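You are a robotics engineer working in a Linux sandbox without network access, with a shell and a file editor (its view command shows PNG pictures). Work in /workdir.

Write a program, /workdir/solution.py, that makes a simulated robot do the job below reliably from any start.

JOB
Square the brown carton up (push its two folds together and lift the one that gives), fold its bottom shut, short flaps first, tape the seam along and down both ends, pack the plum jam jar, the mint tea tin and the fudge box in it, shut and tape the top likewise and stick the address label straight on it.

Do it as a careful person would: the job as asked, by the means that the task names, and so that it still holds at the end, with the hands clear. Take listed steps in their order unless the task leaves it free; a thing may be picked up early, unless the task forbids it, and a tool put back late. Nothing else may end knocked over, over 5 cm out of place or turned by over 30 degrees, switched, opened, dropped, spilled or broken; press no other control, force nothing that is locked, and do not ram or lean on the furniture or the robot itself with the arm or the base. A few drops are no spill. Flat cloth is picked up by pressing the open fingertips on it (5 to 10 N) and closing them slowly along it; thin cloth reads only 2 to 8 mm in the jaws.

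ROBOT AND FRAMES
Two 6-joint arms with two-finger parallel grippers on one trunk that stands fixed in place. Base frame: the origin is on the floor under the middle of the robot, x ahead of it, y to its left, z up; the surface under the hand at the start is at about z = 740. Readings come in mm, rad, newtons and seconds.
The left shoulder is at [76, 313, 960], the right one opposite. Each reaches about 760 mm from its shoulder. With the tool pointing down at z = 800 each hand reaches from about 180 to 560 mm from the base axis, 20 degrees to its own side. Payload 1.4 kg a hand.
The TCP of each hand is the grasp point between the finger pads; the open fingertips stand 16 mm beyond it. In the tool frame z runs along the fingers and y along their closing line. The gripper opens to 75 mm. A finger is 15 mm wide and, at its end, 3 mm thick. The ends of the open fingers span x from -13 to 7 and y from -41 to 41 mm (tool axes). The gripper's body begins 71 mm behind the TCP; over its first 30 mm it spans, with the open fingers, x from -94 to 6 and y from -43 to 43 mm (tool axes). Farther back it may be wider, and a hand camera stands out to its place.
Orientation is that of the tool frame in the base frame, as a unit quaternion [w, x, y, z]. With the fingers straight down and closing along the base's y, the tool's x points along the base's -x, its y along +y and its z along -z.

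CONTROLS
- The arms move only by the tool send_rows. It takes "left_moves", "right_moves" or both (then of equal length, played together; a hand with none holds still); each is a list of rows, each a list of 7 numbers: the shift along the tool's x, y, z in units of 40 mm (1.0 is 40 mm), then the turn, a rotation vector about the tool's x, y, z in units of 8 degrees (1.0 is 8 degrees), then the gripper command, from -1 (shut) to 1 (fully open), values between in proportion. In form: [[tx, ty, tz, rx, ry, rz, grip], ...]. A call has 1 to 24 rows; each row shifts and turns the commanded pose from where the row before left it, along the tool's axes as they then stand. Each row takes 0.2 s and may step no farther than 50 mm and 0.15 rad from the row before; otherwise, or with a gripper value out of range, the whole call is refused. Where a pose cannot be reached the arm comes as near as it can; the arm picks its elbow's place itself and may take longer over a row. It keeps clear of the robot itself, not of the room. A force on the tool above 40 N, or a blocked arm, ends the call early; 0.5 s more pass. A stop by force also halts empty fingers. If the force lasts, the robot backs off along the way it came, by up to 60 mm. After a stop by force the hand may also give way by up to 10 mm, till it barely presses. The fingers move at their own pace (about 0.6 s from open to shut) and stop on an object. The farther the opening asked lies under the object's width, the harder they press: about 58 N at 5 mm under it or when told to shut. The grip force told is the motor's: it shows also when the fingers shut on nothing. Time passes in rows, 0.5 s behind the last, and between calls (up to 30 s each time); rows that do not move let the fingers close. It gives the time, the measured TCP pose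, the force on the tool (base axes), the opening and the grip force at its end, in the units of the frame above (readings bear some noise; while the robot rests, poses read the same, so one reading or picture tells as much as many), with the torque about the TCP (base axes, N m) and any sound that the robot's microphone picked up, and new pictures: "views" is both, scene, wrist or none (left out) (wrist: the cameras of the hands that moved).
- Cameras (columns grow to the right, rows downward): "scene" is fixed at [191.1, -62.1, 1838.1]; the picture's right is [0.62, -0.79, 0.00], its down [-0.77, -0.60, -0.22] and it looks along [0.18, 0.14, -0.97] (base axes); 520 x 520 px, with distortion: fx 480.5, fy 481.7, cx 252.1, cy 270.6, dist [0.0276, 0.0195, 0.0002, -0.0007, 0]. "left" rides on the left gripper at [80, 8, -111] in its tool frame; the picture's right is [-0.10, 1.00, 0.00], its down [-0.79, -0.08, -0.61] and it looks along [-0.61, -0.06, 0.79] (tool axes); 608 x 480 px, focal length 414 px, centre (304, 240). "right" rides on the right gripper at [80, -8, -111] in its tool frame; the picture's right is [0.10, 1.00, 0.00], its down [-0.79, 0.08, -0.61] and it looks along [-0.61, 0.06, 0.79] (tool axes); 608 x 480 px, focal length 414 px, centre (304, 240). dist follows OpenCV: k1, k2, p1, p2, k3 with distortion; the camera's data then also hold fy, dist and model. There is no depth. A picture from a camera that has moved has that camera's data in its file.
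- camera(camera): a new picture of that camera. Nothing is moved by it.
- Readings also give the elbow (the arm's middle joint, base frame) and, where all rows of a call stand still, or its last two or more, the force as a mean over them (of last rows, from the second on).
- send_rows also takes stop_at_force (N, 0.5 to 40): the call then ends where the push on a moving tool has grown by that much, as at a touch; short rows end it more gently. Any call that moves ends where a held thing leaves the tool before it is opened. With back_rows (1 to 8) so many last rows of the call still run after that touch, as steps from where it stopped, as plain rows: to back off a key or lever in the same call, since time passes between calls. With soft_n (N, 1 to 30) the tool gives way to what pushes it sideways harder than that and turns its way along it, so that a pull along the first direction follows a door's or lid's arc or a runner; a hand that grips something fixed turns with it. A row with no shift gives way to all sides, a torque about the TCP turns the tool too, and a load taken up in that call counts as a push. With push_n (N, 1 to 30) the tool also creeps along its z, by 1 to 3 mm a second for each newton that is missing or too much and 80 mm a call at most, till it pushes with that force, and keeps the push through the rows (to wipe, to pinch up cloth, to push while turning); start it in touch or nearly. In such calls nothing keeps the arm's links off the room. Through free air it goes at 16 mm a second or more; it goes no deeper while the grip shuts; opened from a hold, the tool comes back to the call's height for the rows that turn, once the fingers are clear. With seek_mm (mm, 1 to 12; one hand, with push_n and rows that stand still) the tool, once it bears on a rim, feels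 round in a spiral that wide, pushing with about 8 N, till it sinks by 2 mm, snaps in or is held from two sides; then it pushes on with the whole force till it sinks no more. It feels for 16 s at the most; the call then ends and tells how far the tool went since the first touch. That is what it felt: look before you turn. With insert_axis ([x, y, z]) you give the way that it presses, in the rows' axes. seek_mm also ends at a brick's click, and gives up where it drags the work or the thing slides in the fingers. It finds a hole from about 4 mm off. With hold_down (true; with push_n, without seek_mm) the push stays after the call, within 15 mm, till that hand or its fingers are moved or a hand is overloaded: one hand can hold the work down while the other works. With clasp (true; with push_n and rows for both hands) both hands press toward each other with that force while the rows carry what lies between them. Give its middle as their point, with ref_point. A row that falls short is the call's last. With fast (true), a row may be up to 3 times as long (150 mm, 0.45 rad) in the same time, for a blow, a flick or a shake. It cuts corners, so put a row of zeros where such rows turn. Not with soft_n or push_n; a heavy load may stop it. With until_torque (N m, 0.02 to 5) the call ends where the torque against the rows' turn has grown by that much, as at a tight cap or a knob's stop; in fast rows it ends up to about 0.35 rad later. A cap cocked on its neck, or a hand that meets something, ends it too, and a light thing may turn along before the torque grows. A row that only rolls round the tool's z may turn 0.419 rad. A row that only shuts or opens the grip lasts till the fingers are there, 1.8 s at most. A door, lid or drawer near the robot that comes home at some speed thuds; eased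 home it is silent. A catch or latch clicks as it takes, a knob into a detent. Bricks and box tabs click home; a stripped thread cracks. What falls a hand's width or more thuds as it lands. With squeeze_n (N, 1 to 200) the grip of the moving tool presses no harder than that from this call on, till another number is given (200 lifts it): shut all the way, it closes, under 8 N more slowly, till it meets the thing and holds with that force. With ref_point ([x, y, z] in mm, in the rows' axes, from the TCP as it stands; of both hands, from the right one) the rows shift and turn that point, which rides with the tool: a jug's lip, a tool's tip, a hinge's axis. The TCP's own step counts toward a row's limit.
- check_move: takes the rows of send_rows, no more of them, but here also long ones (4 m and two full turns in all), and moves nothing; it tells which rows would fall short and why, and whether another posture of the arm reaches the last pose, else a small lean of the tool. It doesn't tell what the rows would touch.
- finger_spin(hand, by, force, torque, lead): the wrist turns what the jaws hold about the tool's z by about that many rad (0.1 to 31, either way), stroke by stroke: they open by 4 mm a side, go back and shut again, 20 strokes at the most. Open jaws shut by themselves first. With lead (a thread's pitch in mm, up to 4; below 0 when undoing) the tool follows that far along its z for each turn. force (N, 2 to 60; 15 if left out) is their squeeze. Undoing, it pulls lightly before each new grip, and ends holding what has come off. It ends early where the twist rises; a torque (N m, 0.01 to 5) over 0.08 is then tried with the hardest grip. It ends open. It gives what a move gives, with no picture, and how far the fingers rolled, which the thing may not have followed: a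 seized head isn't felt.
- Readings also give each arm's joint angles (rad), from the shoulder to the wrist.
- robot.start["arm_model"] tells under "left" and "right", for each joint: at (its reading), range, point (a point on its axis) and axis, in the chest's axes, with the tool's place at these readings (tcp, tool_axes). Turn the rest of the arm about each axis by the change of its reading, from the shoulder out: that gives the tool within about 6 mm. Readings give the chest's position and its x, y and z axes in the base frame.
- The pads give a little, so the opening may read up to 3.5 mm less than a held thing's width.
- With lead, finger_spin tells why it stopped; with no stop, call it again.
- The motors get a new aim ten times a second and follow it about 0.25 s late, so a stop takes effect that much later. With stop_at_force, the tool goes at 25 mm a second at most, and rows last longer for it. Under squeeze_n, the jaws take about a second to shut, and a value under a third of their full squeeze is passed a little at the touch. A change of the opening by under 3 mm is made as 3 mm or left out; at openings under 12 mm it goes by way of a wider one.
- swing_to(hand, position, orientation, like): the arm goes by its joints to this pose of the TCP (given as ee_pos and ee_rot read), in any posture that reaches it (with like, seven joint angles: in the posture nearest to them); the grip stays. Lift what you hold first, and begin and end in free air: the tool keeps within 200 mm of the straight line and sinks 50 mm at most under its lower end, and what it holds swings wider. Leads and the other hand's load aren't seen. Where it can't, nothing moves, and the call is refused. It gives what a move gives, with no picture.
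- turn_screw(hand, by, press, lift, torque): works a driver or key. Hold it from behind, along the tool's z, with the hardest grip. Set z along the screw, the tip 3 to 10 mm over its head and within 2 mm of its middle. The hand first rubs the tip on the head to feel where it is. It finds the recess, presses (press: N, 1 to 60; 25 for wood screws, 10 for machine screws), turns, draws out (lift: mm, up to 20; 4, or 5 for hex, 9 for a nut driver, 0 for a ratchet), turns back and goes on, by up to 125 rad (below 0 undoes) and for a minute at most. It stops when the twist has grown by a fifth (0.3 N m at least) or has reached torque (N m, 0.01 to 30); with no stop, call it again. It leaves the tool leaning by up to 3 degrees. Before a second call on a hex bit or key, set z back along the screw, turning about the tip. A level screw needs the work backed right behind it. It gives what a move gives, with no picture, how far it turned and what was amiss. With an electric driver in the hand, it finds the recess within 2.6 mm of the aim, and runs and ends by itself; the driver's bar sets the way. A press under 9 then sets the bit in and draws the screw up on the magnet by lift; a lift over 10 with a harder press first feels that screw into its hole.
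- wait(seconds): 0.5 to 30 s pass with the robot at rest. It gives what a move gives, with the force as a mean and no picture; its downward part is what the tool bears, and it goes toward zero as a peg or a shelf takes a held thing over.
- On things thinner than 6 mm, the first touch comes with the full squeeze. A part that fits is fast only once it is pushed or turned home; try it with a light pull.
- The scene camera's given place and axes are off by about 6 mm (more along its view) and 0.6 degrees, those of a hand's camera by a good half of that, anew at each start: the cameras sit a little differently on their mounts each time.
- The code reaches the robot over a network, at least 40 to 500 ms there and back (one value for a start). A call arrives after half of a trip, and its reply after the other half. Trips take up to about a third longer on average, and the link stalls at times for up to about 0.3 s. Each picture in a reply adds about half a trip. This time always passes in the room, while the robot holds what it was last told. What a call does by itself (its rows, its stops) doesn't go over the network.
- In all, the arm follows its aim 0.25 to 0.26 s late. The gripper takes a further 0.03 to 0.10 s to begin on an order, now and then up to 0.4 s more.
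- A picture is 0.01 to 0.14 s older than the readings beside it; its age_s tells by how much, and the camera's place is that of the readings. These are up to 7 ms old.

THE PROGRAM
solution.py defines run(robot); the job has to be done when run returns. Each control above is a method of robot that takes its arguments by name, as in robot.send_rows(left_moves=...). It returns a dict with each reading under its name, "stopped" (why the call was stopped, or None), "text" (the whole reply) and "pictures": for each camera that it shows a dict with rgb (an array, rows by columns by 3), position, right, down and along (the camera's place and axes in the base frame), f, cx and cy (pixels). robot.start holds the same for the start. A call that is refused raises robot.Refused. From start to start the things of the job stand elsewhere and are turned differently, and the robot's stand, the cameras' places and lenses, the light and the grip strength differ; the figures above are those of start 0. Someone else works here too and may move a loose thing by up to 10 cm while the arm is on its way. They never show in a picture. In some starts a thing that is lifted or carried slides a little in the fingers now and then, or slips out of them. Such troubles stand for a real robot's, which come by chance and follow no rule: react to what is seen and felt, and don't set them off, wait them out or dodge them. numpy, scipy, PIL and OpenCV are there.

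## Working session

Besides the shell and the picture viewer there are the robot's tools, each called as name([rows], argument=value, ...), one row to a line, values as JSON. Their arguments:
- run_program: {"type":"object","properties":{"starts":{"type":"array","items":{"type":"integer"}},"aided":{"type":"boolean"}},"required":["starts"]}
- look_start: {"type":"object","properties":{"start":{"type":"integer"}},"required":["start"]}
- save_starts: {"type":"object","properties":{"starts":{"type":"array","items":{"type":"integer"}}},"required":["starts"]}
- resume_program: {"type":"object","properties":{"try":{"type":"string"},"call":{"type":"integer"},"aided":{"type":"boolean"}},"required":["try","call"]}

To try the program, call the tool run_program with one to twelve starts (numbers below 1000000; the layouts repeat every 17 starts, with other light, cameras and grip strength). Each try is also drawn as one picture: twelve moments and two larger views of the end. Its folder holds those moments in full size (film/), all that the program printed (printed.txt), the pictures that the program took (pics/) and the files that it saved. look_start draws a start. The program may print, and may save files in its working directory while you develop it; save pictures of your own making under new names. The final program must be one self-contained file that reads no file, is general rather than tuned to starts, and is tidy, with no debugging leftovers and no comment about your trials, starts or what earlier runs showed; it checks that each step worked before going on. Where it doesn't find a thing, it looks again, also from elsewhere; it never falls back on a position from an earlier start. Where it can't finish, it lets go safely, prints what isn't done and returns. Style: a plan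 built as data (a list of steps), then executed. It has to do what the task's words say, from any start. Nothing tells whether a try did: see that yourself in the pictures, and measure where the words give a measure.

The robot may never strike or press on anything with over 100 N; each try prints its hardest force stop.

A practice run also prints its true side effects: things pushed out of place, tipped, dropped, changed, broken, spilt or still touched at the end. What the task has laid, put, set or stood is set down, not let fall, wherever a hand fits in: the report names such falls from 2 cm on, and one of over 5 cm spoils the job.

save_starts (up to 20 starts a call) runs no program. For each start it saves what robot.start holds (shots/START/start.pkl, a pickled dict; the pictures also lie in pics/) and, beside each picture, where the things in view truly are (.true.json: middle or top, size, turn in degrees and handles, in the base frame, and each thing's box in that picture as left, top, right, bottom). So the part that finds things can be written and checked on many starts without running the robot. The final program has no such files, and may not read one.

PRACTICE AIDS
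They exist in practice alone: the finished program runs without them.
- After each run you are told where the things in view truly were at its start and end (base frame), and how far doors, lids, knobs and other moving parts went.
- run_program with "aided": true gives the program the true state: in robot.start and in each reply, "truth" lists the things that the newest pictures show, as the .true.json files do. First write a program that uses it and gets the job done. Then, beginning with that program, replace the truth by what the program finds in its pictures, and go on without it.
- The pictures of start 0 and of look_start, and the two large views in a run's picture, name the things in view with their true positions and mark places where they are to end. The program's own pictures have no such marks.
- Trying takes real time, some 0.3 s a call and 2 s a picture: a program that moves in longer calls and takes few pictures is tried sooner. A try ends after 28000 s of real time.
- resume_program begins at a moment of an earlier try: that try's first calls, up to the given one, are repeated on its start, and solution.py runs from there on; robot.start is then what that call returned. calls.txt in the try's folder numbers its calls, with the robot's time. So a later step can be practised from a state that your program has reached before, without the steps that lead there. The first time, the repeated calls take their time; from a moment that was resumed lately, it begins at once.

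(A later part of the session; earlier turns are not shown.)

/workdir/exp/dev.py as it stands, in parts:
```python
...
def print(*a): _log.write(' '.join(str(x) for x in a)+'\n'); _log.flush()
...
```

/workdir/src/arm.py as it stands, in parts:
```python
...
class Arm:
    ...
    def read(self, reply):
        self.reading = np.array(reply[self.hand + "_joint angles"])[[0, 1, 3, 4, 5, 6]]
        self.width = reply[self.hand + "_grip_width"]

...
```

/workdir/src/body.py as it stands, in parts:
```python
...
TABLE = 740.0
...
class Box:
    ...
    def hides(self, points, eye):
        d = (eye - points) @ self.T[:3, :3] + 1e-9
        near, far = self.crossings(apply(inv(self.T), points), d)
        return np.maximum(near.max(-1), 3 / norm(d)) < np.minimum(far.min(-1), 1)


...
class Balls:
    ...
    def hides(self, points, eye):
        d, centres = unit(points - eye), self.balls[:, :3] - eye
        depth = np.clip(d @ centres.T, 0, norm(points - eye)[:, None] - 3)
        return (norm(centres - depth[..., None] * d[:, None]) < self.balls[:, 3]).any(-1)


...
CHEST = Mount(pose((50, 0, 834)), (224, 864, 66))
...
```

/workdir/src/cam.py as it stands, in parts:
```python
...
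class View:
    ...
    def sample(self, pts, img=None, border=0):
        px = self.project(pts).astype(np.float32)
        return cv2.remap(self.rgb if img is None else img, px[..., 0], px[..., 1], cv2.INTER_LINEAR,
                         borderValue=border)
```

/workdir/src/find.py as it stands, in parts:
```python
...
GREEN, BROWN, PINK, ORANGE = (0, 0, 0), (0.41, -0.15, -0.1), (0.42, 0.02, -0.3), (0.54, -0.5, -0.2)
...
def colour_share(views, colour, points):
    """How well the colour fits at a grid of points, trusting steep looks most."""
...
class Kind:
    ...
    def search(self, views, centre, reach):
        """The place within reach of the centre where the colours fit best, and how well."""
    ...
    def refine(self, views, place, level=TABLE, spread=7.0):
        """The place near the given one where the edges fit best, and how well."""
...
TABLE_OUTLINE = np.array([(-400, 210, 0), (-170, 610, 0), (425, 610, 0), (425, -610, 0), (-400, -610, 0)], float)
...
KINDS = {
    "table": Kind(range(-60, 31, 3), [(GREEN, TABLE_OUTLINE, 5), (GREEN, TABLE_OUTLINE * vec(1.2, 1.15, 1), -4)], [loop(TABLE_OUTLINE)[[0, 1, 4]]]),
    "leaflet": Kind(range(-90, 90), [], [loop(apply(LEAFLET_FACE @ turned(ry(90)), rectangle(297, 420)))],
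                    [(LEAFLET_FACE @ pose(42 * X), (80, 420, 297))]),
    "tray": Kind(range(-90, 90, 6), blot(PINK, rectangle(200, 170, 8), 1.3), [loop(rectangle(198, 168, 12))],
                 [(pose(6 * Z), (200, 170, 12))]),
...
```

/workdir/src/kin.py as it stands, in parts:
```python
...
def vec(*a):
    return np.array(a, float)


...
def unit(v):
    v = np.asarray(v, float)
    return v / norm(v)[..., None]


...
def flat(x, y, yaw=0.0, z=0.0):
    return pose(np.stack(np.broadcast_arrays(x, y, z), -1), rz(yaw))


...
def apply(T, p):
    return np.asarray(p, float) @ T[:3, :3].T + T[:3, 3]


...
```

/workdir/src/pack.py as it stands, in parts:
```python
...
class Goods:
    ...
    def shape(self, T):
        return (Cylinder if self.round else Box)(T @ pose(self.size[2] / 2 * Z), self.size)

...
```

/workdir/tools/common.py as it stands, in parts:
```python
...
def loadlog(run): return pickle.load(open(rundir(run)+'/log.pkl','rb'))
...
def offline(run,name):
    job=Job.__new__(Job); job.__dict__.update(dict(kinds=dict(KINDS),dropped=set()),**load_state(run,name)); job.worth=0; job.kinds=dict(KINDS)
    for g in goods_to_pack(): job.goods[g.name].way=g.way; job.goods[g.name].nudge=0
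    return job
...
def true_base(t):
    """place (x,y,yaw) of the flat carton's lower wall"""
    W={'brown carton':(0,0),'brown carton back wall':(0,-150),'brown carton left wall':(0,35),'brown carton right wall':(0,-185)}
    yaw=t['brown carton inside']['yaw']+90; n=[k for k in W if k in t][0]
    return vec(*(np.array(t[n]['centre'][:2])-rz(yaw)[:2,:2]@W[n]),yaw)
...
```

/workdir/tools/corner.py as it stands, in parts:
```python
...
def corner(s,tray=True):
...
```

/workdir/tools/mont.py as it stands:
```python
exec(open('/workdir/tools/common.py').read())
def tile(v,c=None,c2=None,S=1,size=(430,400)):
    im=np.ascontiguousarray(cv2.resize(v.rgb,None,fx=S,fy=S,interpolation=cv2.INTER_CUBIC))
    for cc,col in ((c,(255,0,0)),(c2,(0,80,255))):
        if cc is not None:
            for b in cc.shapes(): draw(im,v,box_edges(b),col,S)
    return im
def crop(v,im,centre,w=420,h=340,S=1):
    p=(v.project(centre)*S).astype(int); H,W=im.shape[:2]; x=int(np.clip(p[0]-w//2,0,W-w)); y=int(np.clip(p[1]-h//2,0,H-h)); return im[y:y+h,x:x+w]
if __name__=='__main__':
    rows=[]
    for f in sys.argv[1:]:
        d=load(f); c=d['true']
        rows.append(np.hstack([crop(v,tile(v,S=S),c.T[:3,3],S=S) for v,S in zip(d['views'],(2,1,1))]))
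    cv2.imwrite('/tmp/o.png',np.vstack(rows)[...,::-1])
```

run_program(starts=[232,234,249,251,266,268], aided=true)

```text
start 232: the program ran to its end; ended at 565 s after 201 calls; force stops 0; side effects: none; picture: runs/108_start232/film.png
truly, at the start (base frame, mm): brown carton middle [261.0, -185.0, 742.0], turned -111.0 degrees; plum jam jar middle [564.0, -176.0, 778.0], turned 98.0 degrees; brown carton inside top [219.0, -169.0, 818.0], turned -111.0 degrees; mint tea tin middle [550.0, -72.0, 779.0], turned 98.0 degrees; fudge box middle [641.0, -110.0, 764.0], turned 100.0 degrees; address label middle [87.0, -529.0, 815.0], turned -142.0 degrees; brown carton back top flap middle [290.0, -357.0, 751.0], turned to 0.0 degrees (shut 90.0, open 0.0); brown carton back wall middle [207.0, -324.0, 751.0], turned to 178.0 degrees (shut 90.0, open 0.0); brown carton back bottom flap middle [124.0, -292.0, 751.0], turned to 0.0 degrees (shut 90.0, open 0.0); brown carton front top flap middle [344.0, -217.0, 742.0], turned to 0.0 degrees (shut 90.0, open 0.0); brown carton left top flap middle [353.0, -183.0, 748.0], turned to 0.0 degrees (shut 90.0, open 0.0); carton leaflet middle [398.0, -612.0, 873.0], turned -143.0 degrees; brown carton left wall middle [274.0, -152.0, 748.0], turned to 2.0 degrees (shut 90.0, open 0.0); label feeder middle [103.0, -549.0, 777.0], turned -142.0 degrees; brown carton front bottom flap middle [178.0, -153.0, 742.0], turned to 0.0 degrees (shut 90.0, open 0.0); brown carton left bottom flap middle [194.0, -121.0, 748.0], turned to 0.0 degrees (shut 90.0, open 0.0)
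truly, at the end (base frame, mm): brown carton middle [261.0, -185.0, 742.0], turned -111.0 degrees; plum jam jar middle [564.0, -176.0, 778.0], turned 98.0 degrees; brown carton inside top [219.0, -169.0, 818.0], turned -111.0 degrees; mint tea tin middle [550.0, -72.0, 779.0], turned 98.0 degrees; fudge box middle [641.0, -110.0, 764.0], turned 100.0 degrees; address label middle [87.0, -529.0, 815.0], turned -142.0 degrees; brown carton back top flap middle [290.0, -357.0, 751.0], turned to 0.0 degrees (shut 90.0, open 0.0); brown carton back wall middle [207.0, -324.0, 751.0], turned to 178.0 degrees (shut 90.0, open 0.0); brown carton front top flap middle [344.0, -217.0, 742.0], turned to 0.0 degrees (shut 90.0, open 0.0); brown carton back bottom flap middle [124.0, -292.0, 751.0], turned to 0.0 degrees (shut 90.0, open 0.0); brown carton left top flap middle [353.0, -183.0, 748.0], turned to 0.0 degrees (shut 90.0, open 0.0); carton leaflet middle [398.0, -612.0, 873.0], turned -143.0 degrees; brown carton left wall middle [274.0, -152.0, 748.0], turned to 2.0 degrees (shut 90.0, open 0.0); brown carton front bottom flap middle [178.0, -153.0, 742.0], turned to 0.0 degrees (shut 90.0, open 0.0); brown carton left bottom flap middle [194.0, -121.0, 748.0], turned to 0.0 degrees (shut 90.0, open 0.0); label feeder middle [103.0, -549.0, 777.0], turned -142.0 degrees
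truly, parts that move: brown carton back top flap turns from 90 (shut) to 0 (open) degrees: 0 at the start, 0 to 0 on the way, 0 at the end; brown carton back wall turns from 90 (shut) to 0 (open) degrees: 178 at the start, 178 to 178 on the way, 178 at the end; brown carton back bottom flap turns from 90 (shut) to 0 (open) degrees: 0 at the start, 0 to 0 on the way, 0 at the end; brown carton front top flap turns from 90 (shut) to 0 (open) degrees: 0 at the start, 0 to 0 on the way, 0 at the end; brown carton left top flap turns from 90 (shut) to 0 (open) degrees: 0 at the start, 0 to 0 on the way, 0 at the end; brown carton left wall turns from 90 (shut) to 0 (open) degrees: 2 at the start, 2 to 2 on the way, 2 at the end; brown carton front bottom flap turns from 90 (shut) to 0 (open) degrees: 0 at the start, 0 to 0 on the way, 0 at the end; brown carton left bottom flap turns from 90 (shut) to 0 (open) degrees: 0 at the start, 0 to 0 on the way, 0 at the end

start 234: the program ran to its end; ended at 507 s after 201 calls; force stops 0; side effects: none; picture: runs/108_start234/film.png
truly, at the start (base frame, mm): brown carton middle [246.0, -187.0, 742.0], turned -131.0 degrees; plum jam jar middle [533.0, -53.0, 778.0], turned -49.0 degrees; brown carton inside top [212.0, -157.0, 818.0], turned -131.0 degrees; mint tea tin middle [601.0, -132.0, 779.0], turned -49.0 degrees; fudge box middle [505.0, -150.0, 764.0], turned -47.0 degrees; address label middle [59.0, -560.0, 815.0], turned -135.0 degrees; brown carton back top flap middle [213.0, -358.0, 751.0], turned to 0.0 degrees (shut 90.0, open 0.0); brown carton front top flap middle [312.0, -245.0, 742.0], turned to 0.0 degrees (shut 90.0, open 0.0); brown carton left top flap middle [333.0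, -216.0, 748.0], turned to 0.0 degrees (shut 90.0, open 0.0); brown carton back wall middle [147.0, -299.0, 751.0], turned to 178.0 degrees (shut 90.0, open 0.0); carton leaflet middle [424.0, -623.0, 873.0], turned -130.0 degrees; brown carton left wall middle [269.0, -160.0, 748.0], turned to 2.0 degrees (shut 90.0, open 0.0); brown carton back bottom flap middle [80.0, -240.0, 751.0], turned to 0.0 degrees (shut 90.0, open 0.0); brown carton front bottom flap middle [179.0, -128.0, 742.0], turned to 0.0 degrees (shut 90.0, open 0.0); label feeder middle [77.0, -579.0, 777.0], turned -135.0 degrees; brown carton left bottom flap middle [205.0, -104.0, 748.0], turned to 0.0 degrees (shut 90.0, open 0.0)
truly, at the end (base frame, mm): brown carton middle [246.0, -187.0, 742.0], turned -131.0 degrees; plum jam jar middle [533.0, -53.0, 778.0], turned -49.0 degrees; brown carton inside top [212.0, -157.0, 818.0], turned -131.0 degrees; mint tea tin middle [601.0, -132.0, 779.0], turned -49.0 degrees; fudge box middle [505.0, -150.0, 764.0], turned -47.0 degrees; address label middle [59.0, -560.0, 815.0], turned -135.0 degrees; brown carton back top flap middle [213.0, -358.0, 751.0], turned to 0.0 degrees (shut 90.0, open 0.0); brown carton back wall middle [147.0, -299.0, 751.0], turned to 178.0 degrees (shut 90.0, open 0.0); brown carton front top flap middle [312.0, -245.0, 742.0], turned to 0.0 degrees (shut 90.0, open 0.0); brown carton left top flap middle [333.0, -216.0, 748.0], turned to 0.0 degrees (shut 90.0, open 0.0); brown carton left wall middle [269.0, -160.0, 748.0], turned to 2.0 degrees (shut 90.0, open 0.0); brown carton back bottom flap middle [80.0, -240.0, 751.0], turned to 0.0 degrees (shut 90.0, open 0.0); carton leaflet middle [424.0, -623.0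, 873.0], turned -130.0 degrees; brown carton front bottom flap middle [179.0, -128.0, 742.0], turned to 0.0 degrees (shut 90.0, open 0.0); brown carton left bottom flap middle [205.0, -104.0, 748.0], turned to 0.0 degrees (shut 90.0, open 0.0); label feeder middle [77.0, -579.0, 777.0], turned -135.0 degrees
truly, parts that move: brown carton back top flap turns from 90 (shut) to 0 (open) degrees: 0 at the start, 0 to 0 on the way, 0 at the end; brown carton front top flap turns from 90 (shut) to 0 (open) degrees: 0 at the start, 0 to 0 on the way, 0 at the end; brown carton left top flap turns from 90 (shut) to 0 (open) degrees: 0 at the start, 0 to 0 on the way, 0 at the end; brown carton back wall turns from 90 (shut) to 0 (open) degrees: 178 at the start, 178 to 178 on the way, 178 at the end; brown carton left wall turns from 90 (shut) to 0 (open) degrees: 2 at the start, 2 to 2 on the way, 2 at the end; brown carton back bottom flap turns from 90 (shut) to 0 (open) degrees: 0 at the start, 0 to 0 on the way, 0 at the end; brown carton front bottom flap turns from 90 (shut) to 0 (open) degrees: 0 at the start, 0 to 0 on the way, 0 at the end; brown carton left bottom flap turns from 90 (shut) to 0 (open) degrees: 0 at the start, 0 to 0 on the way, 0 at the end

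start 249: the program ran to its end; ended at 500 s after 202 calls; force stops 0; side effects: none; picture: runs/108_start249/film.png
truly, at the start (base frame, mm): brown carton middle [261.0, -185.0, 742.0], turned -111.0 degrees; plum jam jar middle [564.0, -176.0, 778.0], turned 98.0 degrees; brown carton inside top [219.0, -169.0, 818.0], turned -111.0 degrees; mint tea tin middle [550.0, -72.0, 779.0], turned 98.0 degrees; fudge box middle [641.0, -110.0, 764.0], turned 100.0 degrees; address label middle [87.0, -529.0, 815.0], turned -142.0 degrees; brown carton back wall middle [207.0, -324.0, 751.0], turned to 178.0 degrees (shut 90.0, open 0.0); brown carton back top flap middle [290.0, -357.0, 751.0], turned to 0.0 degrees (shut 90.0, open 0.0); brown carton front top flap middle [344.0, -217.0, 742.0], turned to 0.0 degrees (shut 90.0, open 0.0); brown carton back bottom flap middle [124.0, -292.0, 751.0], turned to 0.0 degrees (shut 90.0, open 0.0); brown carton left wall middle [274.0, -152.0, 748.0], turned to 2.0 degrees (shut 90.0, open 0.0); brown carton left top flap middle [353.0, -183.0, 748.0], turned to 0.0 degrees (shut 90.0, open 0.0); brown carton front bottom flap middle [178.0, -153.0, 742.0], turned to 0.0 degrees (shut 90.0, open 0.0); brown carton left bottom flap middle [194.0, -121.0, 748.0], turned to 0.0 degrees (shut 90.0, open 0.0); label feeder middle [103.0, -549.0, 777.0], turned -142.0 degrees; carton leaflet middle [398.0, -612.0, 873.0], turned -143.0 degrees
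truly, at the end (base frame, mm): brown carton middle [261.0, -185.0, 742.0], turned -111.0 degrees; plum jam jar middle [564.0, -176.0, 778.0], turned 98.0 degrees; brown carton inside top [219.0, -169.0, 818.0], turned -111.0 degrees; mint tea tin middle [550.0, -72.0, 779.0], turned 98.0 degrees; fudge box middle [641.0, -110.0, 764.0], turned 100.0 degrees; address label middle [87.0, -529.0, 815.0], turned -142.0 degrees; brown carton back top flap middle [290.0, -357.0, 751.0], turned to 0.0 degrees (shut 90.0, open 0.0); brown carton back wall middle [207.0, -324.0, 751.0], turned to 178.0 degrees (shut 90.0, open 0.0); brown carton front top flap middle [344.0, -217.0, 742.0], turned to 0.0 degrees (shut 90.0, open 0.0); brown carton back bottom flap middle [124.0, -292.0, 751.0], turned to 0.0 degrees (shut 90.0, open 0.0); brown carton left top flap middle [353.0, -183.0, 748.0], turned to 0.0 degrees (shut 90.0, open 0.0); carton leaflet middle [398.0, -612.0, 873.0], turned -143.0 degrees; brown carton left wall middle [274.0, -152.0, 748.0], turned to 2.0 degrees (shut 90.0, open 0.0); brown carton front bottom flap middle [178.0, -153.0, 742.0], turned to 0.0 degrees (shut 90.0, open 0.0); label feeder middle [103.0, -549.0, 777.0], turned -142.0 degrees; brown carton left bottom flap middle [194.0, -121.0, 748.0], turned to 0.0 degrees (shut 90.0, open 0.0)
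truly, parts that move: brown carton back wall turns from 90 (shut) to 0 (open) degrees: 178 at the start, 178 to 178 on the way, 178 at the end; brown carton back top flap turns from 90 (shut) to 0 (open) degrees: 0 at the start, 0 to 0 on the way, 0 at the end; brown carton front top flap turns from 90 (shut) to 0 (open) degrees: 0 at the start, 0 to 0 on the way, 0 at the end; brown carton back bottom flap turns from 90 (shut) to 0 (open) degrees: 0 at the start, 0 to 0 on the way, 0 at the end; brown carton left wall turns from 90 (shut) to 0 (open) degrees: 2 at the start, 2 to 2 on the way, 2 at the end; brown carton left top flap turns from 90 (shut) to 0 (open) degrees: 0 at the start, 0 to 0 on the way, 0 at the end; brown carton front bottom flap turns from 90 (shut) to 0 (open) degrees: 0 at the start, 0 to 0 on the way, 0 at the end; brown carton left bottom flap turns from 90 (shut) to 0 (open) degrees: 0 at the start, 0 to 0 on the way, 0 at the end

start 251: the program ran to its end; ended at 521 s after 203 calls; force stops 0; side effects: none; picture: runs/108_start251/film.png
truly, at the start (base frame, mm): brown carton middle [246.0, -187.0, 742.0], turned -131.0 degrees; plum jam jar middle [533.0, -53.0, 778.0], turned -49.0 degrees; brown carton inside top [212.0, -157.0, 818.0], turned -131.0 degrees; mint tea tin middle [601.0, -132.0, 779.0], turned -49.0 degrees; fudge box middle [505.0, -150.0, 764.0], turned -47.0 degrees; address label middle [59.0, -560.0, 815.0], turned -135.0 degrees; brown carton back top flap middle [213.0, -358.0, 751.0], turned to 0.0 degrees (shut 90.0, open 0.0); brown carton front top flap middle [312.0, -245.0, 742.0], turned to 0.0 degrees (shut 90.0, open 0.0); brown carton back wall middle [147.0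, -299.0, 751.0], turned to 178.0 degrees (shut 90.0, open 0.0); carton leaflet middle [424.0, -623.0, 873.0], turned -130.0 degrees; brown carton left top flap middle [333.0, -216.0, 748.0], turned to 0.0 degrees (shut 90.0, open 0.0); brown carton left wall middle [269.0, -160.0, 748.0], turned to 2.0 degrees (shut 90.0, open 0.0); label feeder middle [77.0, -579.0, 777.0], turned -135.0 degrees; brown carton back bottom flap middle [80.0, -240.0, 751.0], turned to 0.0 degrees (shut 90.0, open 0.0); brown carton front bottom flap middle [179.0, -128.0, 742.0], turned to 0.0 degrees (shut 90.0, open 0.0); brown carton left bottom flap middle [205.0, -104.0, 748.0], turned to 0.0 degrees (shut 90.0, open 0.0)
truly, at the end (base frame, mm): brown carton middle [246.0, -187.0, 742.0], turned -131.0 degrees; plum jam jar middle [533.0, -53.0, 778.0], turned -49.0 degrees; brown carton inside top [212.0, -157.0, 818.0], turned -131.0 degrees; mint tea tin middle [601.0, -132.0, 779.0], turned -49.0 degrees; fudge box middle [505.0, -150.0, 764.0], turned -47.0 degrees; address label middle [59.0, -560.0, 815.0], turned -135.0 degrees; brown carton back top flap middle [213.0, -358.0, 751.0], turned to 0.0 degrees (shut 90.0, open 0.0); brown carton back wall middle [147.0, -299.0, 751.0], turned to 178.0 degrees (shut 90.0, open 0.0); brown carton front top flap middle [312.0, -245.0, 742.0], turned to 0.0 degrees (shut 90.0, open 0.0); brown carton left top flap middle [333.0, -216.0, 748.0], turned to 0.0 degrees (shut 90.0, open 0.0); brown carton left wall middle [269.0, -160.0, 748.0], turned to 2.0 degrees (shut 90.0, open 0.0); carton leaflet middle [424.0, -623.0, 873.0], turned -130.0 degrees; brown carton back bottom flap middle [80.0, -240.0, 751.0], turned to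 0.0 degrees (shut 90.0, open 0.0); brown carton front bottom flap middle [179.0, -128.0, 742.0], turned to 0.0 degrees (shut 90.0, open 0.0); brown carton left bottom flap middle [205.0, -104.0, 748.0], turned to 0.0 degrees (shut 90.0, open 0.0); label feeder middle [77.0, -579.0, 777.0], turned -135.0 degrees
truly, parts that move: brown carton back top flap turns from 90 (shut) to 0 (open) degrees: 0 at the start, 0 to 0 on the way, 0 at the end; brown carton front top flap turns from 90 (shut) to 0 (open) degrees: 0 at the start, 0 to 0 on the way, 0 at the end; brown carton back wall turns from 90 (shut) to 0 (open) degrees: 178 at the start, 178 to 178 on the way, 178 at the end; brown carton left top flap turns from 90 (shut) to 0 (open) degrees: 0 at the start, 0 to 0 on the way, 0 at the end; brown carton left wall turns from 90 (shut) to 0 (open) degrees: 2 at the start, 2 to 2 on the way, 2 at the end; brown carton back bottom flap turns from 90 (shut) to 0 (open) degrees: 0 at the start, 0 to 0 on the way, 0 at the end; brown carton front bottom flap turns from 90 (shut) to 0 (open) degrees: 0 at the start, 0 to 0 on the way, 0 at the end; brown carton left bottom flap turns from 90 (shut) to 0 (open) degrees: 0 at the start, 0 to 0 on the way, 0 at the end

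start 266: the program ran to its end; ended at 509 s after 201 calls; force stops 0; side effects: none; picture: runs/108_start266/film.png
truly, at the start (base frame, mm): plum jam jar middle [564.0, -176.0, 778.0], turned 98.0 degrees; brown carton inside top [219.0, -169.0, 818.0], turned -111.0 degrees; mint tea tin middle [550.0, -72.0, 779.0], turned 98.0 degrees; fudge box middle [641.0, -110.0, 764.0], turned 100.0 degrees; address label middle [87.0, -529.0, 815.0], turned -142.0 degrees; brown carton back wall middle [207.0, -324.0, 751.0], turned to 178.0 degrees (shut 90.0, open 0.0); brown carton back top flap middle [290.0, -357.0, 751.0], turned to 0.0 degrees (shut 90.0, open 0.0); brown carton back bottom flap middle [124.0, -292.0, 751.0], turned to 0.0 degrees (shut 90.0, open 0.0); brown carton front top flap middle [344.0, -217.0, 742.0], turned to 0.0 degrees (shut 90.0, open 0.0); brown carton left wall middle [274.0, -152.0, 748.0], turned to 2.0 degrees (shut 90.0, open 0.0); brown carton left top flap middle [353.0, -183.0, 748.0], turned to 0.0 degrees (shut 90.0, open 0.0); brown carton front bottom flap middle [178.0, -153.0, 742.0], turned to 0.0 degrees (shut 90.0, open 0.0); brown carton left bottom flap middle [194.0, -121.0, 748.0], turned to 0.0 degrees (shut 90.0, open 0.0); label feeder middle [103.0, -549.0, 777.0], turned -142.0 degrees; carton leaflet middle [398.0, -612.0, 873.0], turned -143.0 degrees
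truly, at the end (base frame, mm): brown carton middle [261.0, -185.0, 742.0], turned -111.0 degrees; plum jam jar middle [564.0, -176.0, 778.0], turned 98.0 degrees; brown carton inside top [219.0, -169.0, 818.0], turned -111.0 degrees; mint tea tin middle [550.0, -72.0, 779.0], turned 98.0 degrees; fudge box middle [641.0, -110.0, 764.0], turned 100.0 degrees; address label middle [87.0, -529.0, 815.0], turned -142.0 degrees; brown carton back top flap middle [290.0, -357.0, 751.0], turned to 0.0 degrees (shut 90.0, open 0.0); brown carton back wall middle [207.0, -324.0, 751.0], turned to 178.0 degrees (shut 90.0, open 0.0); brown carton front top flap middle [344.0, -217.0, 742.0], turned to 0.0 degrees (shut 90.0, open 0.0); brown carton back bottom flap middle [124.0, -292.0, 751.0], turned to 0.0 degrees (shut 90.0, open 0.0); brown carton left top flap middle [353.0, -183.0, 748.0], turned to 0.0 degrees (shut 90.0, open 0.0); carton leaflet middle [398.0, -612.0, 873.0], turned -143.0 degrees; brown carton left wall middle [274.0, -152.0, 748.0], turned to 2.0 degrees (shut 90.0, open 0.0); brown carton front bottom flap middle [178.0, -153.0, 742.0], turned to 0.0 degrees (shut 90.0, open 0.0); brown carton left bottom flap middle [194.0, -121.0, 748.0], turned to 0.0 degrees (shut 90.0, open 0.0); label feeder middle [103.0, -549.0, 777.0], turned -142.0 degrees
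truly, parts that move: brown carton back wall turns from 90 (shut) to 0 (open) degrees: 178 at the start, 178 to 178 on the way, 178 at the end; brown carton back top flap turns from 90 (shut) to 0 (open) degrees: 0 at the start, 0 to 0 on the way, 0 at the end; brown carton back bottom flap turns from 90 (shut) to 0 (open) degrees: 0 at the start, 0 to 0 on the way, 0 at the end; brown carton front top flap turns from 90 (shut) to 0 (open) degrees: 0 at the start, 0 to 0 on the way, 0 at the end; brown carton left wall turns from 90 (shut) to 0 (open) degrees: 2 at the start, 2 to 2 on the way, 2 at the end; brown carton left top flap turns from 90 (shut) to 0 (open) degrees: 0 at the start, 0 to 0 on the way, 0 at the end; brown carton front bottom flap turns from 90 (shut) to 0 (open) degrees: 0 at the start, 0 to 0 on the way, 0 at the end; brown carton left bottom flap turns from 90 (shut) to 0 (open) degrees: 0 at the start, 0 to 0 on the way, 0 at the end

start 268: the program ran to its end; ended at 515 s after 201 calls; force stops 0; side effects: none; picture: runs/108_start268/film.png
truly, at the start (base frame, mm): plum jam jar middle [533.0, -53.0, 778.0], turned -49.0 degrees; brown carton inside top [212.0, -157.0, 818.0], turned -131.0 degrees; mint tea tin middle [602.0, -132.0, 779.0], turned -49.0 degrees; fudge box middle [505.0, -150.0, 764.0], turned -47.0 degrees; address label middle [59.0, -560.0, 815.0], turned -135.0 degrees; brown carton back top flap middle [213.0, -358.0, 751.0], turned to 0.0 degrees (shut 90.0, open 0.0); brown carton back wall middle [147.0, -299.0, 751.0], turned to 178.0 degrees (shut 90.0, open 0.0); brown carton front top flap middle [312.0, -245.0, 742.0], turned to 0.0 degrees (shut 90.0, open 0.0); brown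 carton left top flap middle [333.0, -216.0, 748.0], turned to 0.0 degrees (shut 90.0, open 0.0); brown carton left wall middle [269.0, -160.0, 748.0], turned to 2.0 degrees (shut 90.0, open 0.0); brown carton front bottom flap middle [179.0, -128.0, 742.0], turned to 0.0 degrees (shut 90.0, open 0.0); brown carton left bottom flap middle [205.0, -104.0, 748.0], turned to 0.0 degrees (shut 90.0, open 0.0); label feeder middle [77.0, -579.0, 777.0], turned -135.0 degrees; carton leaflet middle [424.0, -622.0, 873.0], turned -130.0 degrees; gift tray middle [539.0, -120.0, 746.0], turned -49.0 degrees
truly, at the end (base frame, mm): brown carton middle [246.0, -186.0, 742.0], turned -131.0 degrees; plum jam jar middle [533.0, -53.0, 778.0], turned -49.0 degrees; brown carton inside top [212.0, -157.0, 818.0], turned -131.0 degrees; mint tea tin middle [602.0, -132.0, 779.0], turned -49.0 degrees; fudge box middle [505.0, -150.0, 764.0], turned -47.0 degrees; address label middle [59.0, -560.0, 815.0], turned -135.0 degrees; brown carton back top flap middle [213.0, -358.0, 751.0], turned to 0.0 degrees (shut 90.0, open 0.0); brown carton back wall middle [147.0, -299.0, 751.0], turned to 178.0 degrees (shut 90.0, open 0.0); brown carton front top flap middle [312.0, -245.0, 742.0], turned to 0.0 degrees (shut 90.0, open 0.0); brown carton left top flap middle [333.0, -216.0, 748.0], turned to 0.0 degrees (shut 90.0, open 0.0); brown carton left wall middle [269.0, -160.0, 748.0], turned to 2.0 degrees (shut 90.0, open 0.0); carton leaflet middle [424.0, -622.0, 873.0], turned -130.0 degrees; brown carton front bottom flap middle [179.0, -128.0, 742.0], turned to 0.0 degrees (shut 90.0, open 0.0); brown carton left bottom flap middle [205.0, -104.0, 748.0], turned to 0.0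 degrees (shut 90.0, open 0.0); label feeder middle [77.0, -579.0, 777.0], turned -135.0 degrees
truly, parts that move: brown carton back top flap turns from 90 (shut) to 0 (open) degrees: 0 at the start, 0 to 0 on the way, 0 at the end; brown carton back wall turns from 90 (shut) to 0 (open) degrees: 178 at the start, 178 to 178 on the way, 178 at the end; brown carton front top flap turns from 90 (shut) to 0 (open) degrees: 0 at the start, 0 to 0 on the way, 0 at the end; brown carton left top flap turns from 90 (shut) to 0 (open) degrees: 0 at the start, 0 to 0 on the way, 0 at the end; brown carton left wall turns from 90 (shut) to 0 (open) degrees: 2 at the start, 2 to 2 on the way, 2 at the end; brown carton front bottom flap turns from 90 (shut) to 0 (open) degrees: 0 at the start, 0 to 0 on the way, 0 at the end; brown carton left bottom flap turns from 90 (shut) to 0 (open) degrees: 0 at the start, 0 to 0 on the way, 0 at the end; brown carton back bottom flap turns from 90 (shut) to 0 (open) degrees: 0 at the start, 0 to 0 on the way, 0 at the end
```

```bash
cd /workdir; for s in 232 249 266 234 251 268; do echo "## $s"; cut -c1-170 runs/108_start$s/out.txt | head -24; done
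```

```text
## 232
-- 0 look round
== mark 1 call 52 t 92.8 real 109
-- 1 find the things
     52 locate gun True [-167.5 -524.1  -45. ] err [-0.5 -7.1  1. ]
     52 locate carton False None err 
     57 locate carton False None err 
     60 locate carton False None err 
     62 locate carton False None err 
     64 locate carton False None err 
     66 locate carton False None err 
     68 locate carton False None err 
     70 locate carton False None err 
     72 locate carton False None err 
     74 locate carton False None err 
trouble as I find the things: the carton is not to be found
-- 1 find the things
     74 locate gun True [-167.5 -524.1  -45. ] err [-0.5 -7.1  1. ]
     74 locate carton False None err 
     78 locate carton False None err 
     81 locate carton False None err 
     83 locate carton False None err 
     85 locate carton False None err 
     87 locate carton False None err 
     89 locate carton False None err 
## 249
-- 0 look round
== mark 1 call 52 t 78.0 real 114
-- 1 find the things
     52 locate gun True [-170.2 -521.6  -45.5] err [-3.2 -4.6  0.5]
     52 locate carton False None err 
     57 locate carton False None err 
     60 locate carton False None err 
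     62 locate carton False None err 
     64 locate carton False None err 
     66 locate carton False None err 
     68 locate carton False None err 
     70 locate carton False None err 
     72 locate carton False None err 
     74 locate carton False None err 
trouble as I find the things: the carton is not to be found
-- 1 find the things
     74 locate gun True [-170.2 -521.6  -45.5] err [-3.2 -4.6  0.5]
     74 locate carton False None err 
     78 locate carton False None err 
     81 locate carton False None err 
     83 locate carton False None err 
     85 locate carton False None err 
     87 locate carton False None err 
     89 locate carton False None err 
## 266
-- 0 look round
== mark 1 call 52 t 80.6 real 106
-- 1 find the things
     52 locate tray True [ 590.2 -117.3  -82.1] err [-6.8 -1.3 -0.1]
     52 locate gun True [-169.4 -521.4  -45.4] err [-2.4 -4.4  0.6]
     52 locate carton False None err 
     57 locate carton False None err 
     60 locate carton False None err 
     62 locate carton False None err 
     64 locate carton False None err 
     66 locate carton False None err 
     68 locate carton False None err 
     70 locate carton False None err 
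     72 locate carton False None err 
     74 locate carton False None err 
trouble as I find the things: the carton is not to be found
-- 1 find the things
     74 locate tray True [ 590.2 -117.3  -82.1] err [-6.8 -1.3 -0.1]
     74 locate gun True [-169.4 -521.4  -45.4] err [-2.4 -4.4  0.6]
     74 locate carton False None err 
     78 locate carton False None err 
     81 locate carton False None err 
     83 locate carton False None err 
     85 locate carton False None err 
## 234
-- 0 look round
== mark 1 call 52 t 80.9 real 100
-- 1 find the things
     52 locate carton False None err 
     57 locate carton False None err 
     60 locate carton False None err 
     62 locate carton False None err 
     64 locate carton False None err 
     66 locate carton False None err 
     68 locate carton False None err 
     70 locate carton False None err 
     72 locate carton False None err 
     74 locate carton False None err 
trouble as I find the things: the carton is not to be found
-- 1 find the things
     74 locate carton False None err 
     78 locate carton False None err 
     81 locate carton False None err 
     83 locate carton False None err 
     85 locate carton False None err 
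     87 locate carton False None err 
     89 locate carton False None err 
     91 locate carton False None err 
     93 locate carton False None err 
## 251
-- 0 look round
== mark 1 call 52 t 83.2 real 105
-- 1 find the things
     52 locate carton False None err 
     57 locate carton False None err 
     60 locate carton False None err 
     62 locate carton False None err 
     64 locate carton False None err 
     66 locate carton False None err 
     68 locate carton False None err 
     70 locate carton False None err 
     72 locate carton False None err 
     74 locate carton False None err 
trouble as I find the things: the carton is not to be found
-- 1 find the things
     74 locate carton False None err 
     78 locate carton False None err 
     81 locate carton False None err 
     83 locate carton False None err 
     85 locate carton False None err 
     87 locate carton False None err 
     89 locate carton False None err 
     92 locate carton False None err 
     94 locate carton False None err 
## 268
-- 0 look round
== mark 1 call 52 t 81.5 real 105
-- 1 find the things
     52 locate carton False None err 
     57 locate carton False None err 
     60 locate carton False None err 
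     62 locate carton False None err 
     64 locate carton False None err 
     66 locate carton False None err 
     68 locate carton False None err 
     70 locate carton False None err 
     72 locate carton False None err 
     74 locate carton False None err 
trouble as I find the things: the carton is not to be found
-- 1 find the things
     74 locate carton False None err 
     78 locate carton False None err 
     81 locate carton False None err 
     83 locate carton False None err 
     85 locate carton False None err 
     87 locate carton False None err 
     89 locate carton False None err 
     91 locate carton False None err 
     93 locate carton False None err 
```

```bash
cd /workdir && cat > /tmp/a.py <<'E'
exec(open('/workdir/tools/corner.py').read())
R=[]
for s in (232,234):
    job=offline(f'108_{s}','1'); V=job.views
    ims=[]
    for v in [V[i] for i in (8,9,13,14,-2)]+[V[-1]]:
        im=v.rgb.copy(); im[v.mask==0]=(im[v.mask==0]*0.4+np.array([100,0,100])).astype(np.uint8)
        ims.append(cv2.resize(im,(456,360)))
    R+= [np.hstack(ims[:3]),np.hstack(ims[3:])]
    t={x['name']:x for e in loadlog(f'108_{s}') for x in e['r'].get('truth',[])}; p=true_base(t)
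    hands=[v for v in V if v.hand]
    print(len(V),p,KINDS['carton'].search(V,p,20),KINDS['carton'].search(V,(330,-480),620),KINDS['carton'].refine(hands,p))
    a=KINDS['table'].search(V,(550,-150),400); print(a,KINDS['table'].refine(hands,a[0]))
cv2.imwrite('/tmp/v.png',np.vstack(R)[...,::-1])
E
python3 /tmp/a.py; cat src/cam.py src/fit.py
```

```text
24 [ 261. -185.  -21.] (array([ 281., -189.,  -24.]), np.float32(0.32019007)) (array([ 286., -192.,  -24.]), np.float32(0.32024127)) (array([ 257.6, -192.5,  -19.4]), np.float64(0.372878950023233))
(array([ 342., -434.,  -48.]), np.float32(0.63368297)) (array([ 329.4, -451. ,  -44.6]), np.float64(0.31194532663603003))
24 [ 246. -187.  -41.] (array([ 246., -187.,  -39.]), np.float32(0.24516615)) (array([   6., -676.,  -45.]), np.float32(0.25200933)) (array([ 243.6, -187.8,  -39.8]), np.float64(0.3704572235504133))
(array([ 302., -498.,  -45.]), np.float32(0.69069386)) (array([ 297.9, -491.7,  -45.5]), np.float64(0.3930739044808646))

# ---------------------------------------------------------------- cameras


JAW_OUTLINE = ((8, 18, 3), (-12, 18, 3), (8, -52, 24), (-96, -52, 24))


class View:
    """One picture with the camera that took it."""

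    hand = tint = edges = None

    def __init__(self, pic):
        self.rgb = np.asarray(pic["rgb"])
        self.K = np.array([[pic["f"], 0, pic["cx"]], [0, pic.get("fy", pic["f"]), pic["cy"]], [0, 0, 1.0]])
        self.dist = np.array(pic.get("dist", np.zeros(5)), float)
        u, _, vt = np.linalg.svd(np.column_stack([pic["right"], pic["down"], pic["along"]]))
        self.T = pose(pic["position"], u @ vt)
        self.mask = np.ones(self.rgb.shape[:2], np.uint8)  # 0 where the robot is in the way

    def mask_points(self, points):
        cv2.fillConvexPoly(self.mask, cv2.convexHull(self.project(points).astype(np.int32)), 0)

    def mask_jaws(self, opening, pad=4.0):
        for s in (1, -1):
            corners = [(x, s * (opening / 2 + y), z) for x, z, thick in JAW_OUTLINE for y in (-pad, thick + pad)]
            self.mask_points(apply(self.T @ inv(self.held), corners) - pad * self.T[:3, 1])
        self.mask[-105:] = 0

    def mask_balls(self, balls):
        for ball, (x, y, depth) in zip(balls, apply(inv(self.T), balls[:, :3])):
            if depth > 0.6 * np.hypot(x, y):
                radius = self.K[0, 0] * (ball[3] + 5) * norm(vec(x, y, depth)) / depth**2
                cv2.circle(self.mask, self.project(ball[:3]).astype(int).tolist(), int(radius), 0, -1)

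    def project(self, pts):
        c = apply(inv(self.T), pts)
        z = np.maximum(c[..., 2], 1.0)
        x, y = c[..., 0] / z, c[..., 1] / z
        k1, k2, p1, p2, k3 = self.dist
        r2 = np.minimum(x * x + y * y, 1.5)
        g = 1 + r2 * (k1 + r2 * (k2 + r2 * k3))
        xd = x * g + 2 * p1 * x * y + p2 * (r2 + 2 * x * x)
        yd = y * g + p1 * (r2 + 2 * y * y) + 2 * p2 * x * y
        return np.stack([self.K[0, 0] * xd + self.K[0, 2] - 0.5, self.K[1, 1] * yd + self.K[1, 2] - 0.5], -1)

    def rays(self, px):
        px = np.asarray(px, float)
        n = cv2.undistortPoints((px + 0.5).reshape(-1, 1, 2), self.K, self.dist).reshape(px.shape)
        return np.concatenate([n, np.ones(px.shape[:-1] + (1,))], -1) @ self.T[:3, :3].T

    def on_level(self, px, z):
        d = self.rays(px)
        return self.T[:3, 3] + d * ((z - self.T[2, 3]) / d[..., 2])[..., None]

    def sample(self, pts, img=None, border=0):
        px = self.project(pts).astype(np.float32)
        return cv2.remap(self.rgb if img is None else img, px[..., 0], px[..., 1], cv2.INTER_LINEAR,
                         borderValue=border)

# ---------------------------------------------------------------- fitting outlines to pictures

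def edge_map(view):
    """For each pixel, the strength and (doubled) direction of the edge there."""
    lab = cv2.cvtColor(view.rgb.astype(np.float32) / 255, cv2.COLOR_RGB2LAB)
    lab = cv2.GaussianBlur(lab, (0, 0), 0.9)
    gx, gy = (cv2.Sobel(lab, -1, *d) / 8 for d in ((1, 0), (0, 1)))
    power = np.sum(gx * gx + gy * gy, -1)
    floor = (0.4 + 2 * np.median(np.sqrt(power))) ** 2
    turn = np.dstack([np.sum(gx * gx - gy * gy, -1), 2 * np.sum(gx * gy, -1)])
    edges = turn / (power + floor + 0.45 * np.sqrt(power * floor) + 1e-6)[..., None]
    ridge = np.sqrt(power / cv2.dilate(power + 1e-6, np.ones((5, 5))))
    return edges * (ridge * view.mask)[..., None]


def edge_strength(view, points, tangents, blur):
    """How strongly edges run along the tangents at the points (rows by columns)."""
    if view.edges is None:
        view.edges = edge_map(view)
    px = view.project(points).astype(np.float32)
    d = view.project(points[:len(tangents)] + tangents) - px[:len(tangents)]
    normal = np.stack([d[..., 1] ** 2 - d[..., 0] ** 2, -2 * d[..., 0] * d[..., 1]], -1) / (np.sum(d * d, -1)[..., None] + 1e-9)
    blur = blur or np.clip(0.3 * np.median(px.std(0)), 0.6, 6.0)
    return np.sum(normal * cv2.remap(cv2.GaussianBlur(view.edges, (0, 0), blur), px[..., 0], px[..., 1], cv2.INTER_LINEAR), -1)


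def loop(points):
    """The segments of a closed line."""
    points = np.asarray(points, float)
    return np.stack([points, np.roll(points, -1, -2)], -2)


def rectangle(a, b, z=0.0):
    return np.array([(-a / 2, -b / 2, z), (a / 2, -b / 2, z), (a / 2, b / 2, z), (-a / 2, b / 2, z)])


def circle(radius, z=0.0, n=20):
    a = np.arange(n) * 360 / n
    return np.c_[radius * cos(a), radius * sin(a), np.full(n, z)]


def sides(radius, low, high, eyes, centre=0 * X):
    """The sides of an upright cylinder as they show from the eyes."""
    turns = [bearing(eye - centre) + np.degrees(np.arccos(min(radius / norm((eye - centre)[:2]), 1))) * way for eye in eyes for way in (-1, 1)]
    return (centre + radius * rz(vec(*turns)) @ X)[:, None] + np.outer((low, high), Z)


def along_segments(segments, step):
    """Points along many sets of like segments, and the direction at each."""
    count = (norm(segments[0, :, 1] - segments[0, :, 0]) / step).astype(int) + 1
    share = np.concatenate([(np.arange(n) + 0.5) / n for n in count])[:, None]
    starts, ways = (np.repeat(a, count, 1) for a in (segments[:, :, 0], segments[:, :, 1] - segments[:, :, 0]))
    return starts + share * ways, unit(ways)


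def carried(T, points):
    """Points of a frame, for one pose or many."""
    points = np.asarray(points, float)
    moved = points.reshape(-1, 3) @ np.swapaxes(T[..., :3, :3], -1, -2) + T[..., None, :3, 3]
    return moved.reshape(T.shape[:-2] + points.shape)


def in_sight(view, points, covers):
    px = view.project(points).round().astype(int)
    h, w = view.rgb.shape[:2]
    seen = (apply(inv(view.T), points)[:, 2] > 40) & (px.min(1) > 2) & (px[:, 0] < w - 3) & (px[:, 1] < h - 3)
    seen[seen] = view.mask[px[seen, 1], px[seen, 0]] > 0
    for shape in covers:
        seen &= ~shape.hides(points, view.T[:3, 3])
    return seen


def fit_outline(views, outline, guess, spread, covers=lambda x: (), rounds=14, tries=250):
    """The parameters for which outline's segments lie best on the pictures' edges, and how well (0 to 1)."""
    rng, mean, cov = np.random.default_rng(1), np.array(guess, float), np.diag(np.square(spread))
    for n in range(rounds + 1):
        x = rng.multivariate_normal(mean, cov, tries * (4 if n == 0 else 1)) if n < rounds else mean[None]
        x[0] = mean
        points, tangents = along_segments(outline(x), 7)
        score, total, hiding = np.zeros(len(x)), 0, covers(mean)
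        for view in views:
            seen = in_sight(view, points[0], hiding)
            if seen.sum() > 2:
                score += edge_strength(view, points[:, seen], tangents[:1, seen], None).sum(1)
                total += seen.sum()
        if total < 10:
            return mean, 0.0
        score = score / total - 0.002 * np.sum(((x - guess) / spread) ** 2, 1) * (n < rounds)
        if n < rounds:
            best = x[np.argsort(-score)[:tries // 10]]
            cov = 0.75 * (best - best.mean(0)).T @ (best - best.mean(0)) / len(best) + 0.25 * cov
            mean = best.mean(0)
    return mean, score[0]
```

View /tmp/v.png

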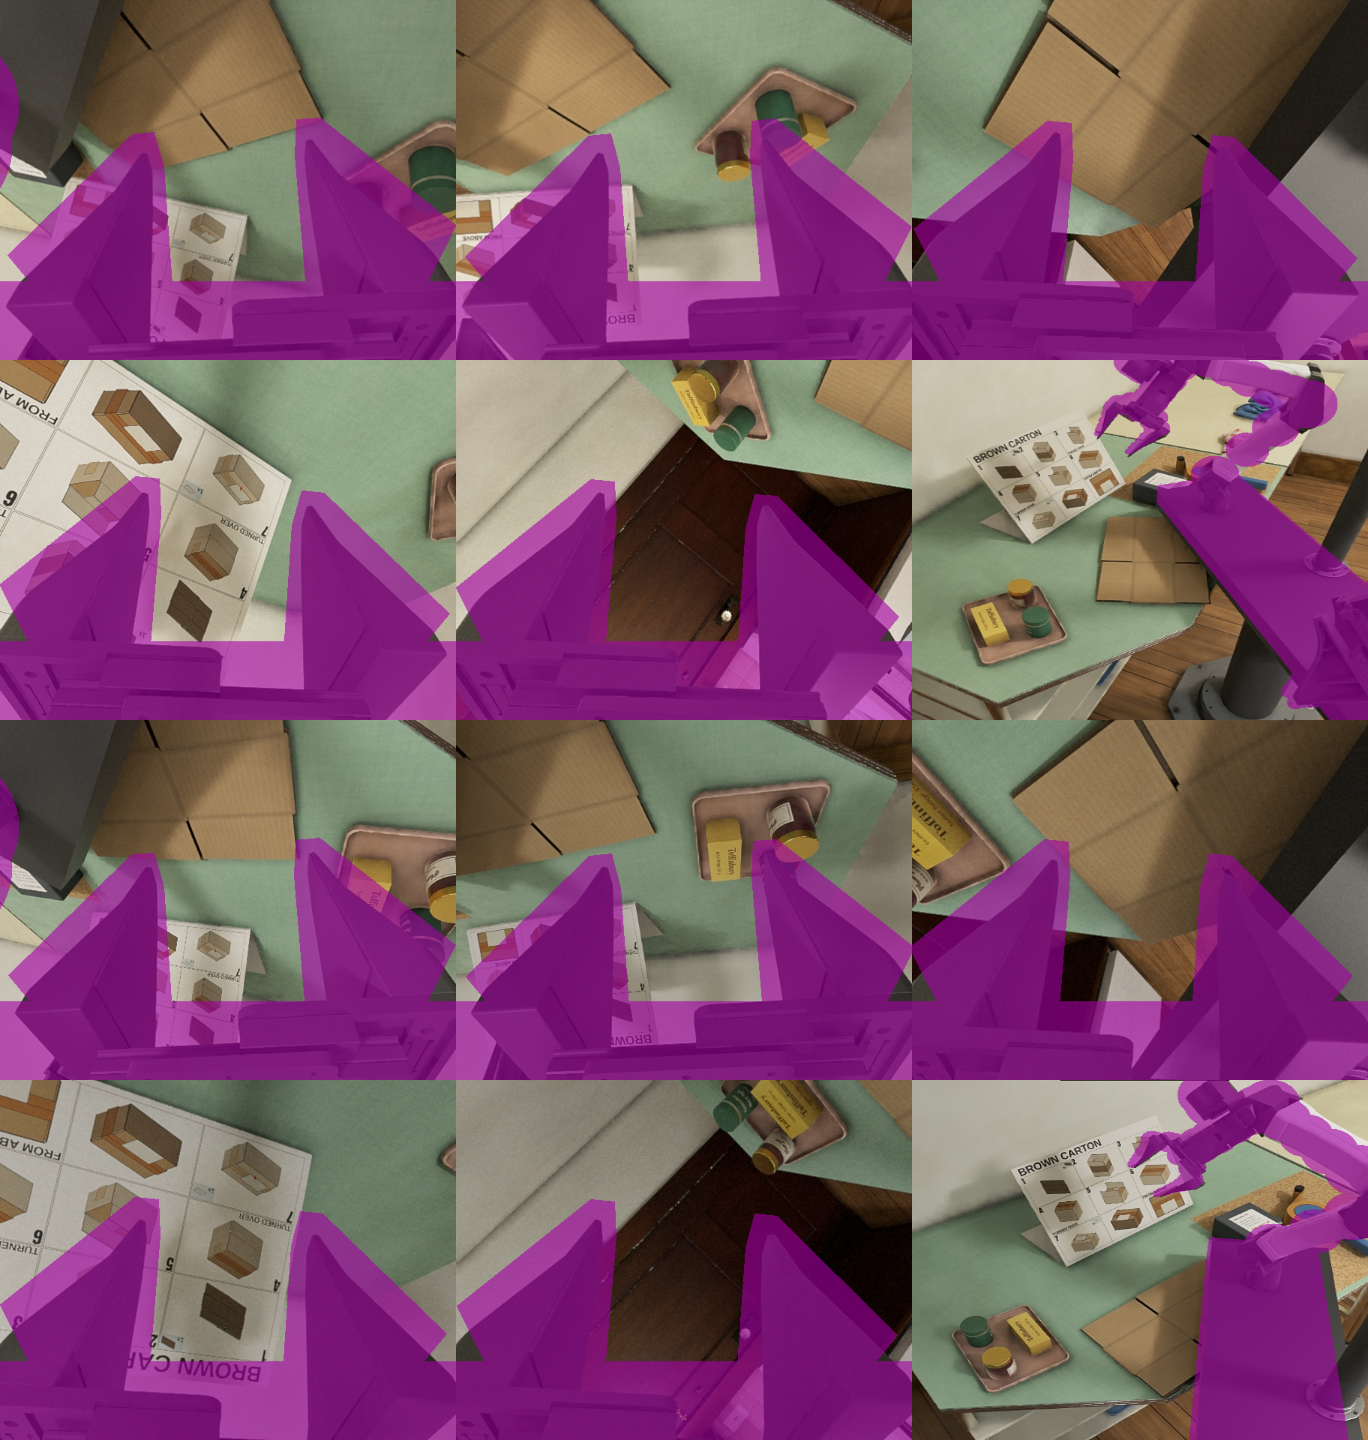

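```bash
cd /workdir && cat > /tmp/a.py <<'E'
exec(open('/workdir/tools/corner.py').read())
R=[]
for s in (232,234):
    job=offline(f'108_{s}','1'); V=job.views
    ax=np.arange(900,-400,-3.); ay=np.arange(250,-1100,-3.)
    G=np.stack(np.broadcast_arrays(ax[:,None],ay,TABLE),-1)
    tot=0;W=1e-3
    for v in V:
        rays=unit(G-v.T[:3,3]); w=v.sample(G,v.mask.astype(np.float32))*rays[...,2]**8*(rays@v.T[:3,2]>0.5)*~CHEST.hides(G.reshape(-1,3),v.T[:3,3]).reshape(G.shape[:2])
        tot=tot+w[...,None]*v.sample(G); W=W+w
    im=np.uint8(tot/W[...,None])
    hands=[v for v in V if v.hand]
    a=KINDS['table'].search(V,(550,-150),400); p=KINDS['table'].refine(hands,a[0])[0]
    def px(p): return np.int32(np.c_[(250-p[:,1])/3,(900-p[:,0])/3])
    cv2.polylines(im,[px(apply(flat(*p),TABLE_OUTLINE))],True,(255,0,0))
    cv2.polylines(im,[px(apply(flat(*{232:vec(350,-490,-46),234:vec(312,-466,-48)}[s]),TABLE_OUTLINE))],True,(0,0,255))
    R.append(np.hstack([im]+[np.uint8(255*np.dstack([colour_share(V,c,G)]*3)) for c in (BROWN,GREEN)]))
cv2.imwrite('/tmp/v.png',np.vstack(R)[...,::-1])
E
python3 /tmp/a.py
```

```text
(no output)
```

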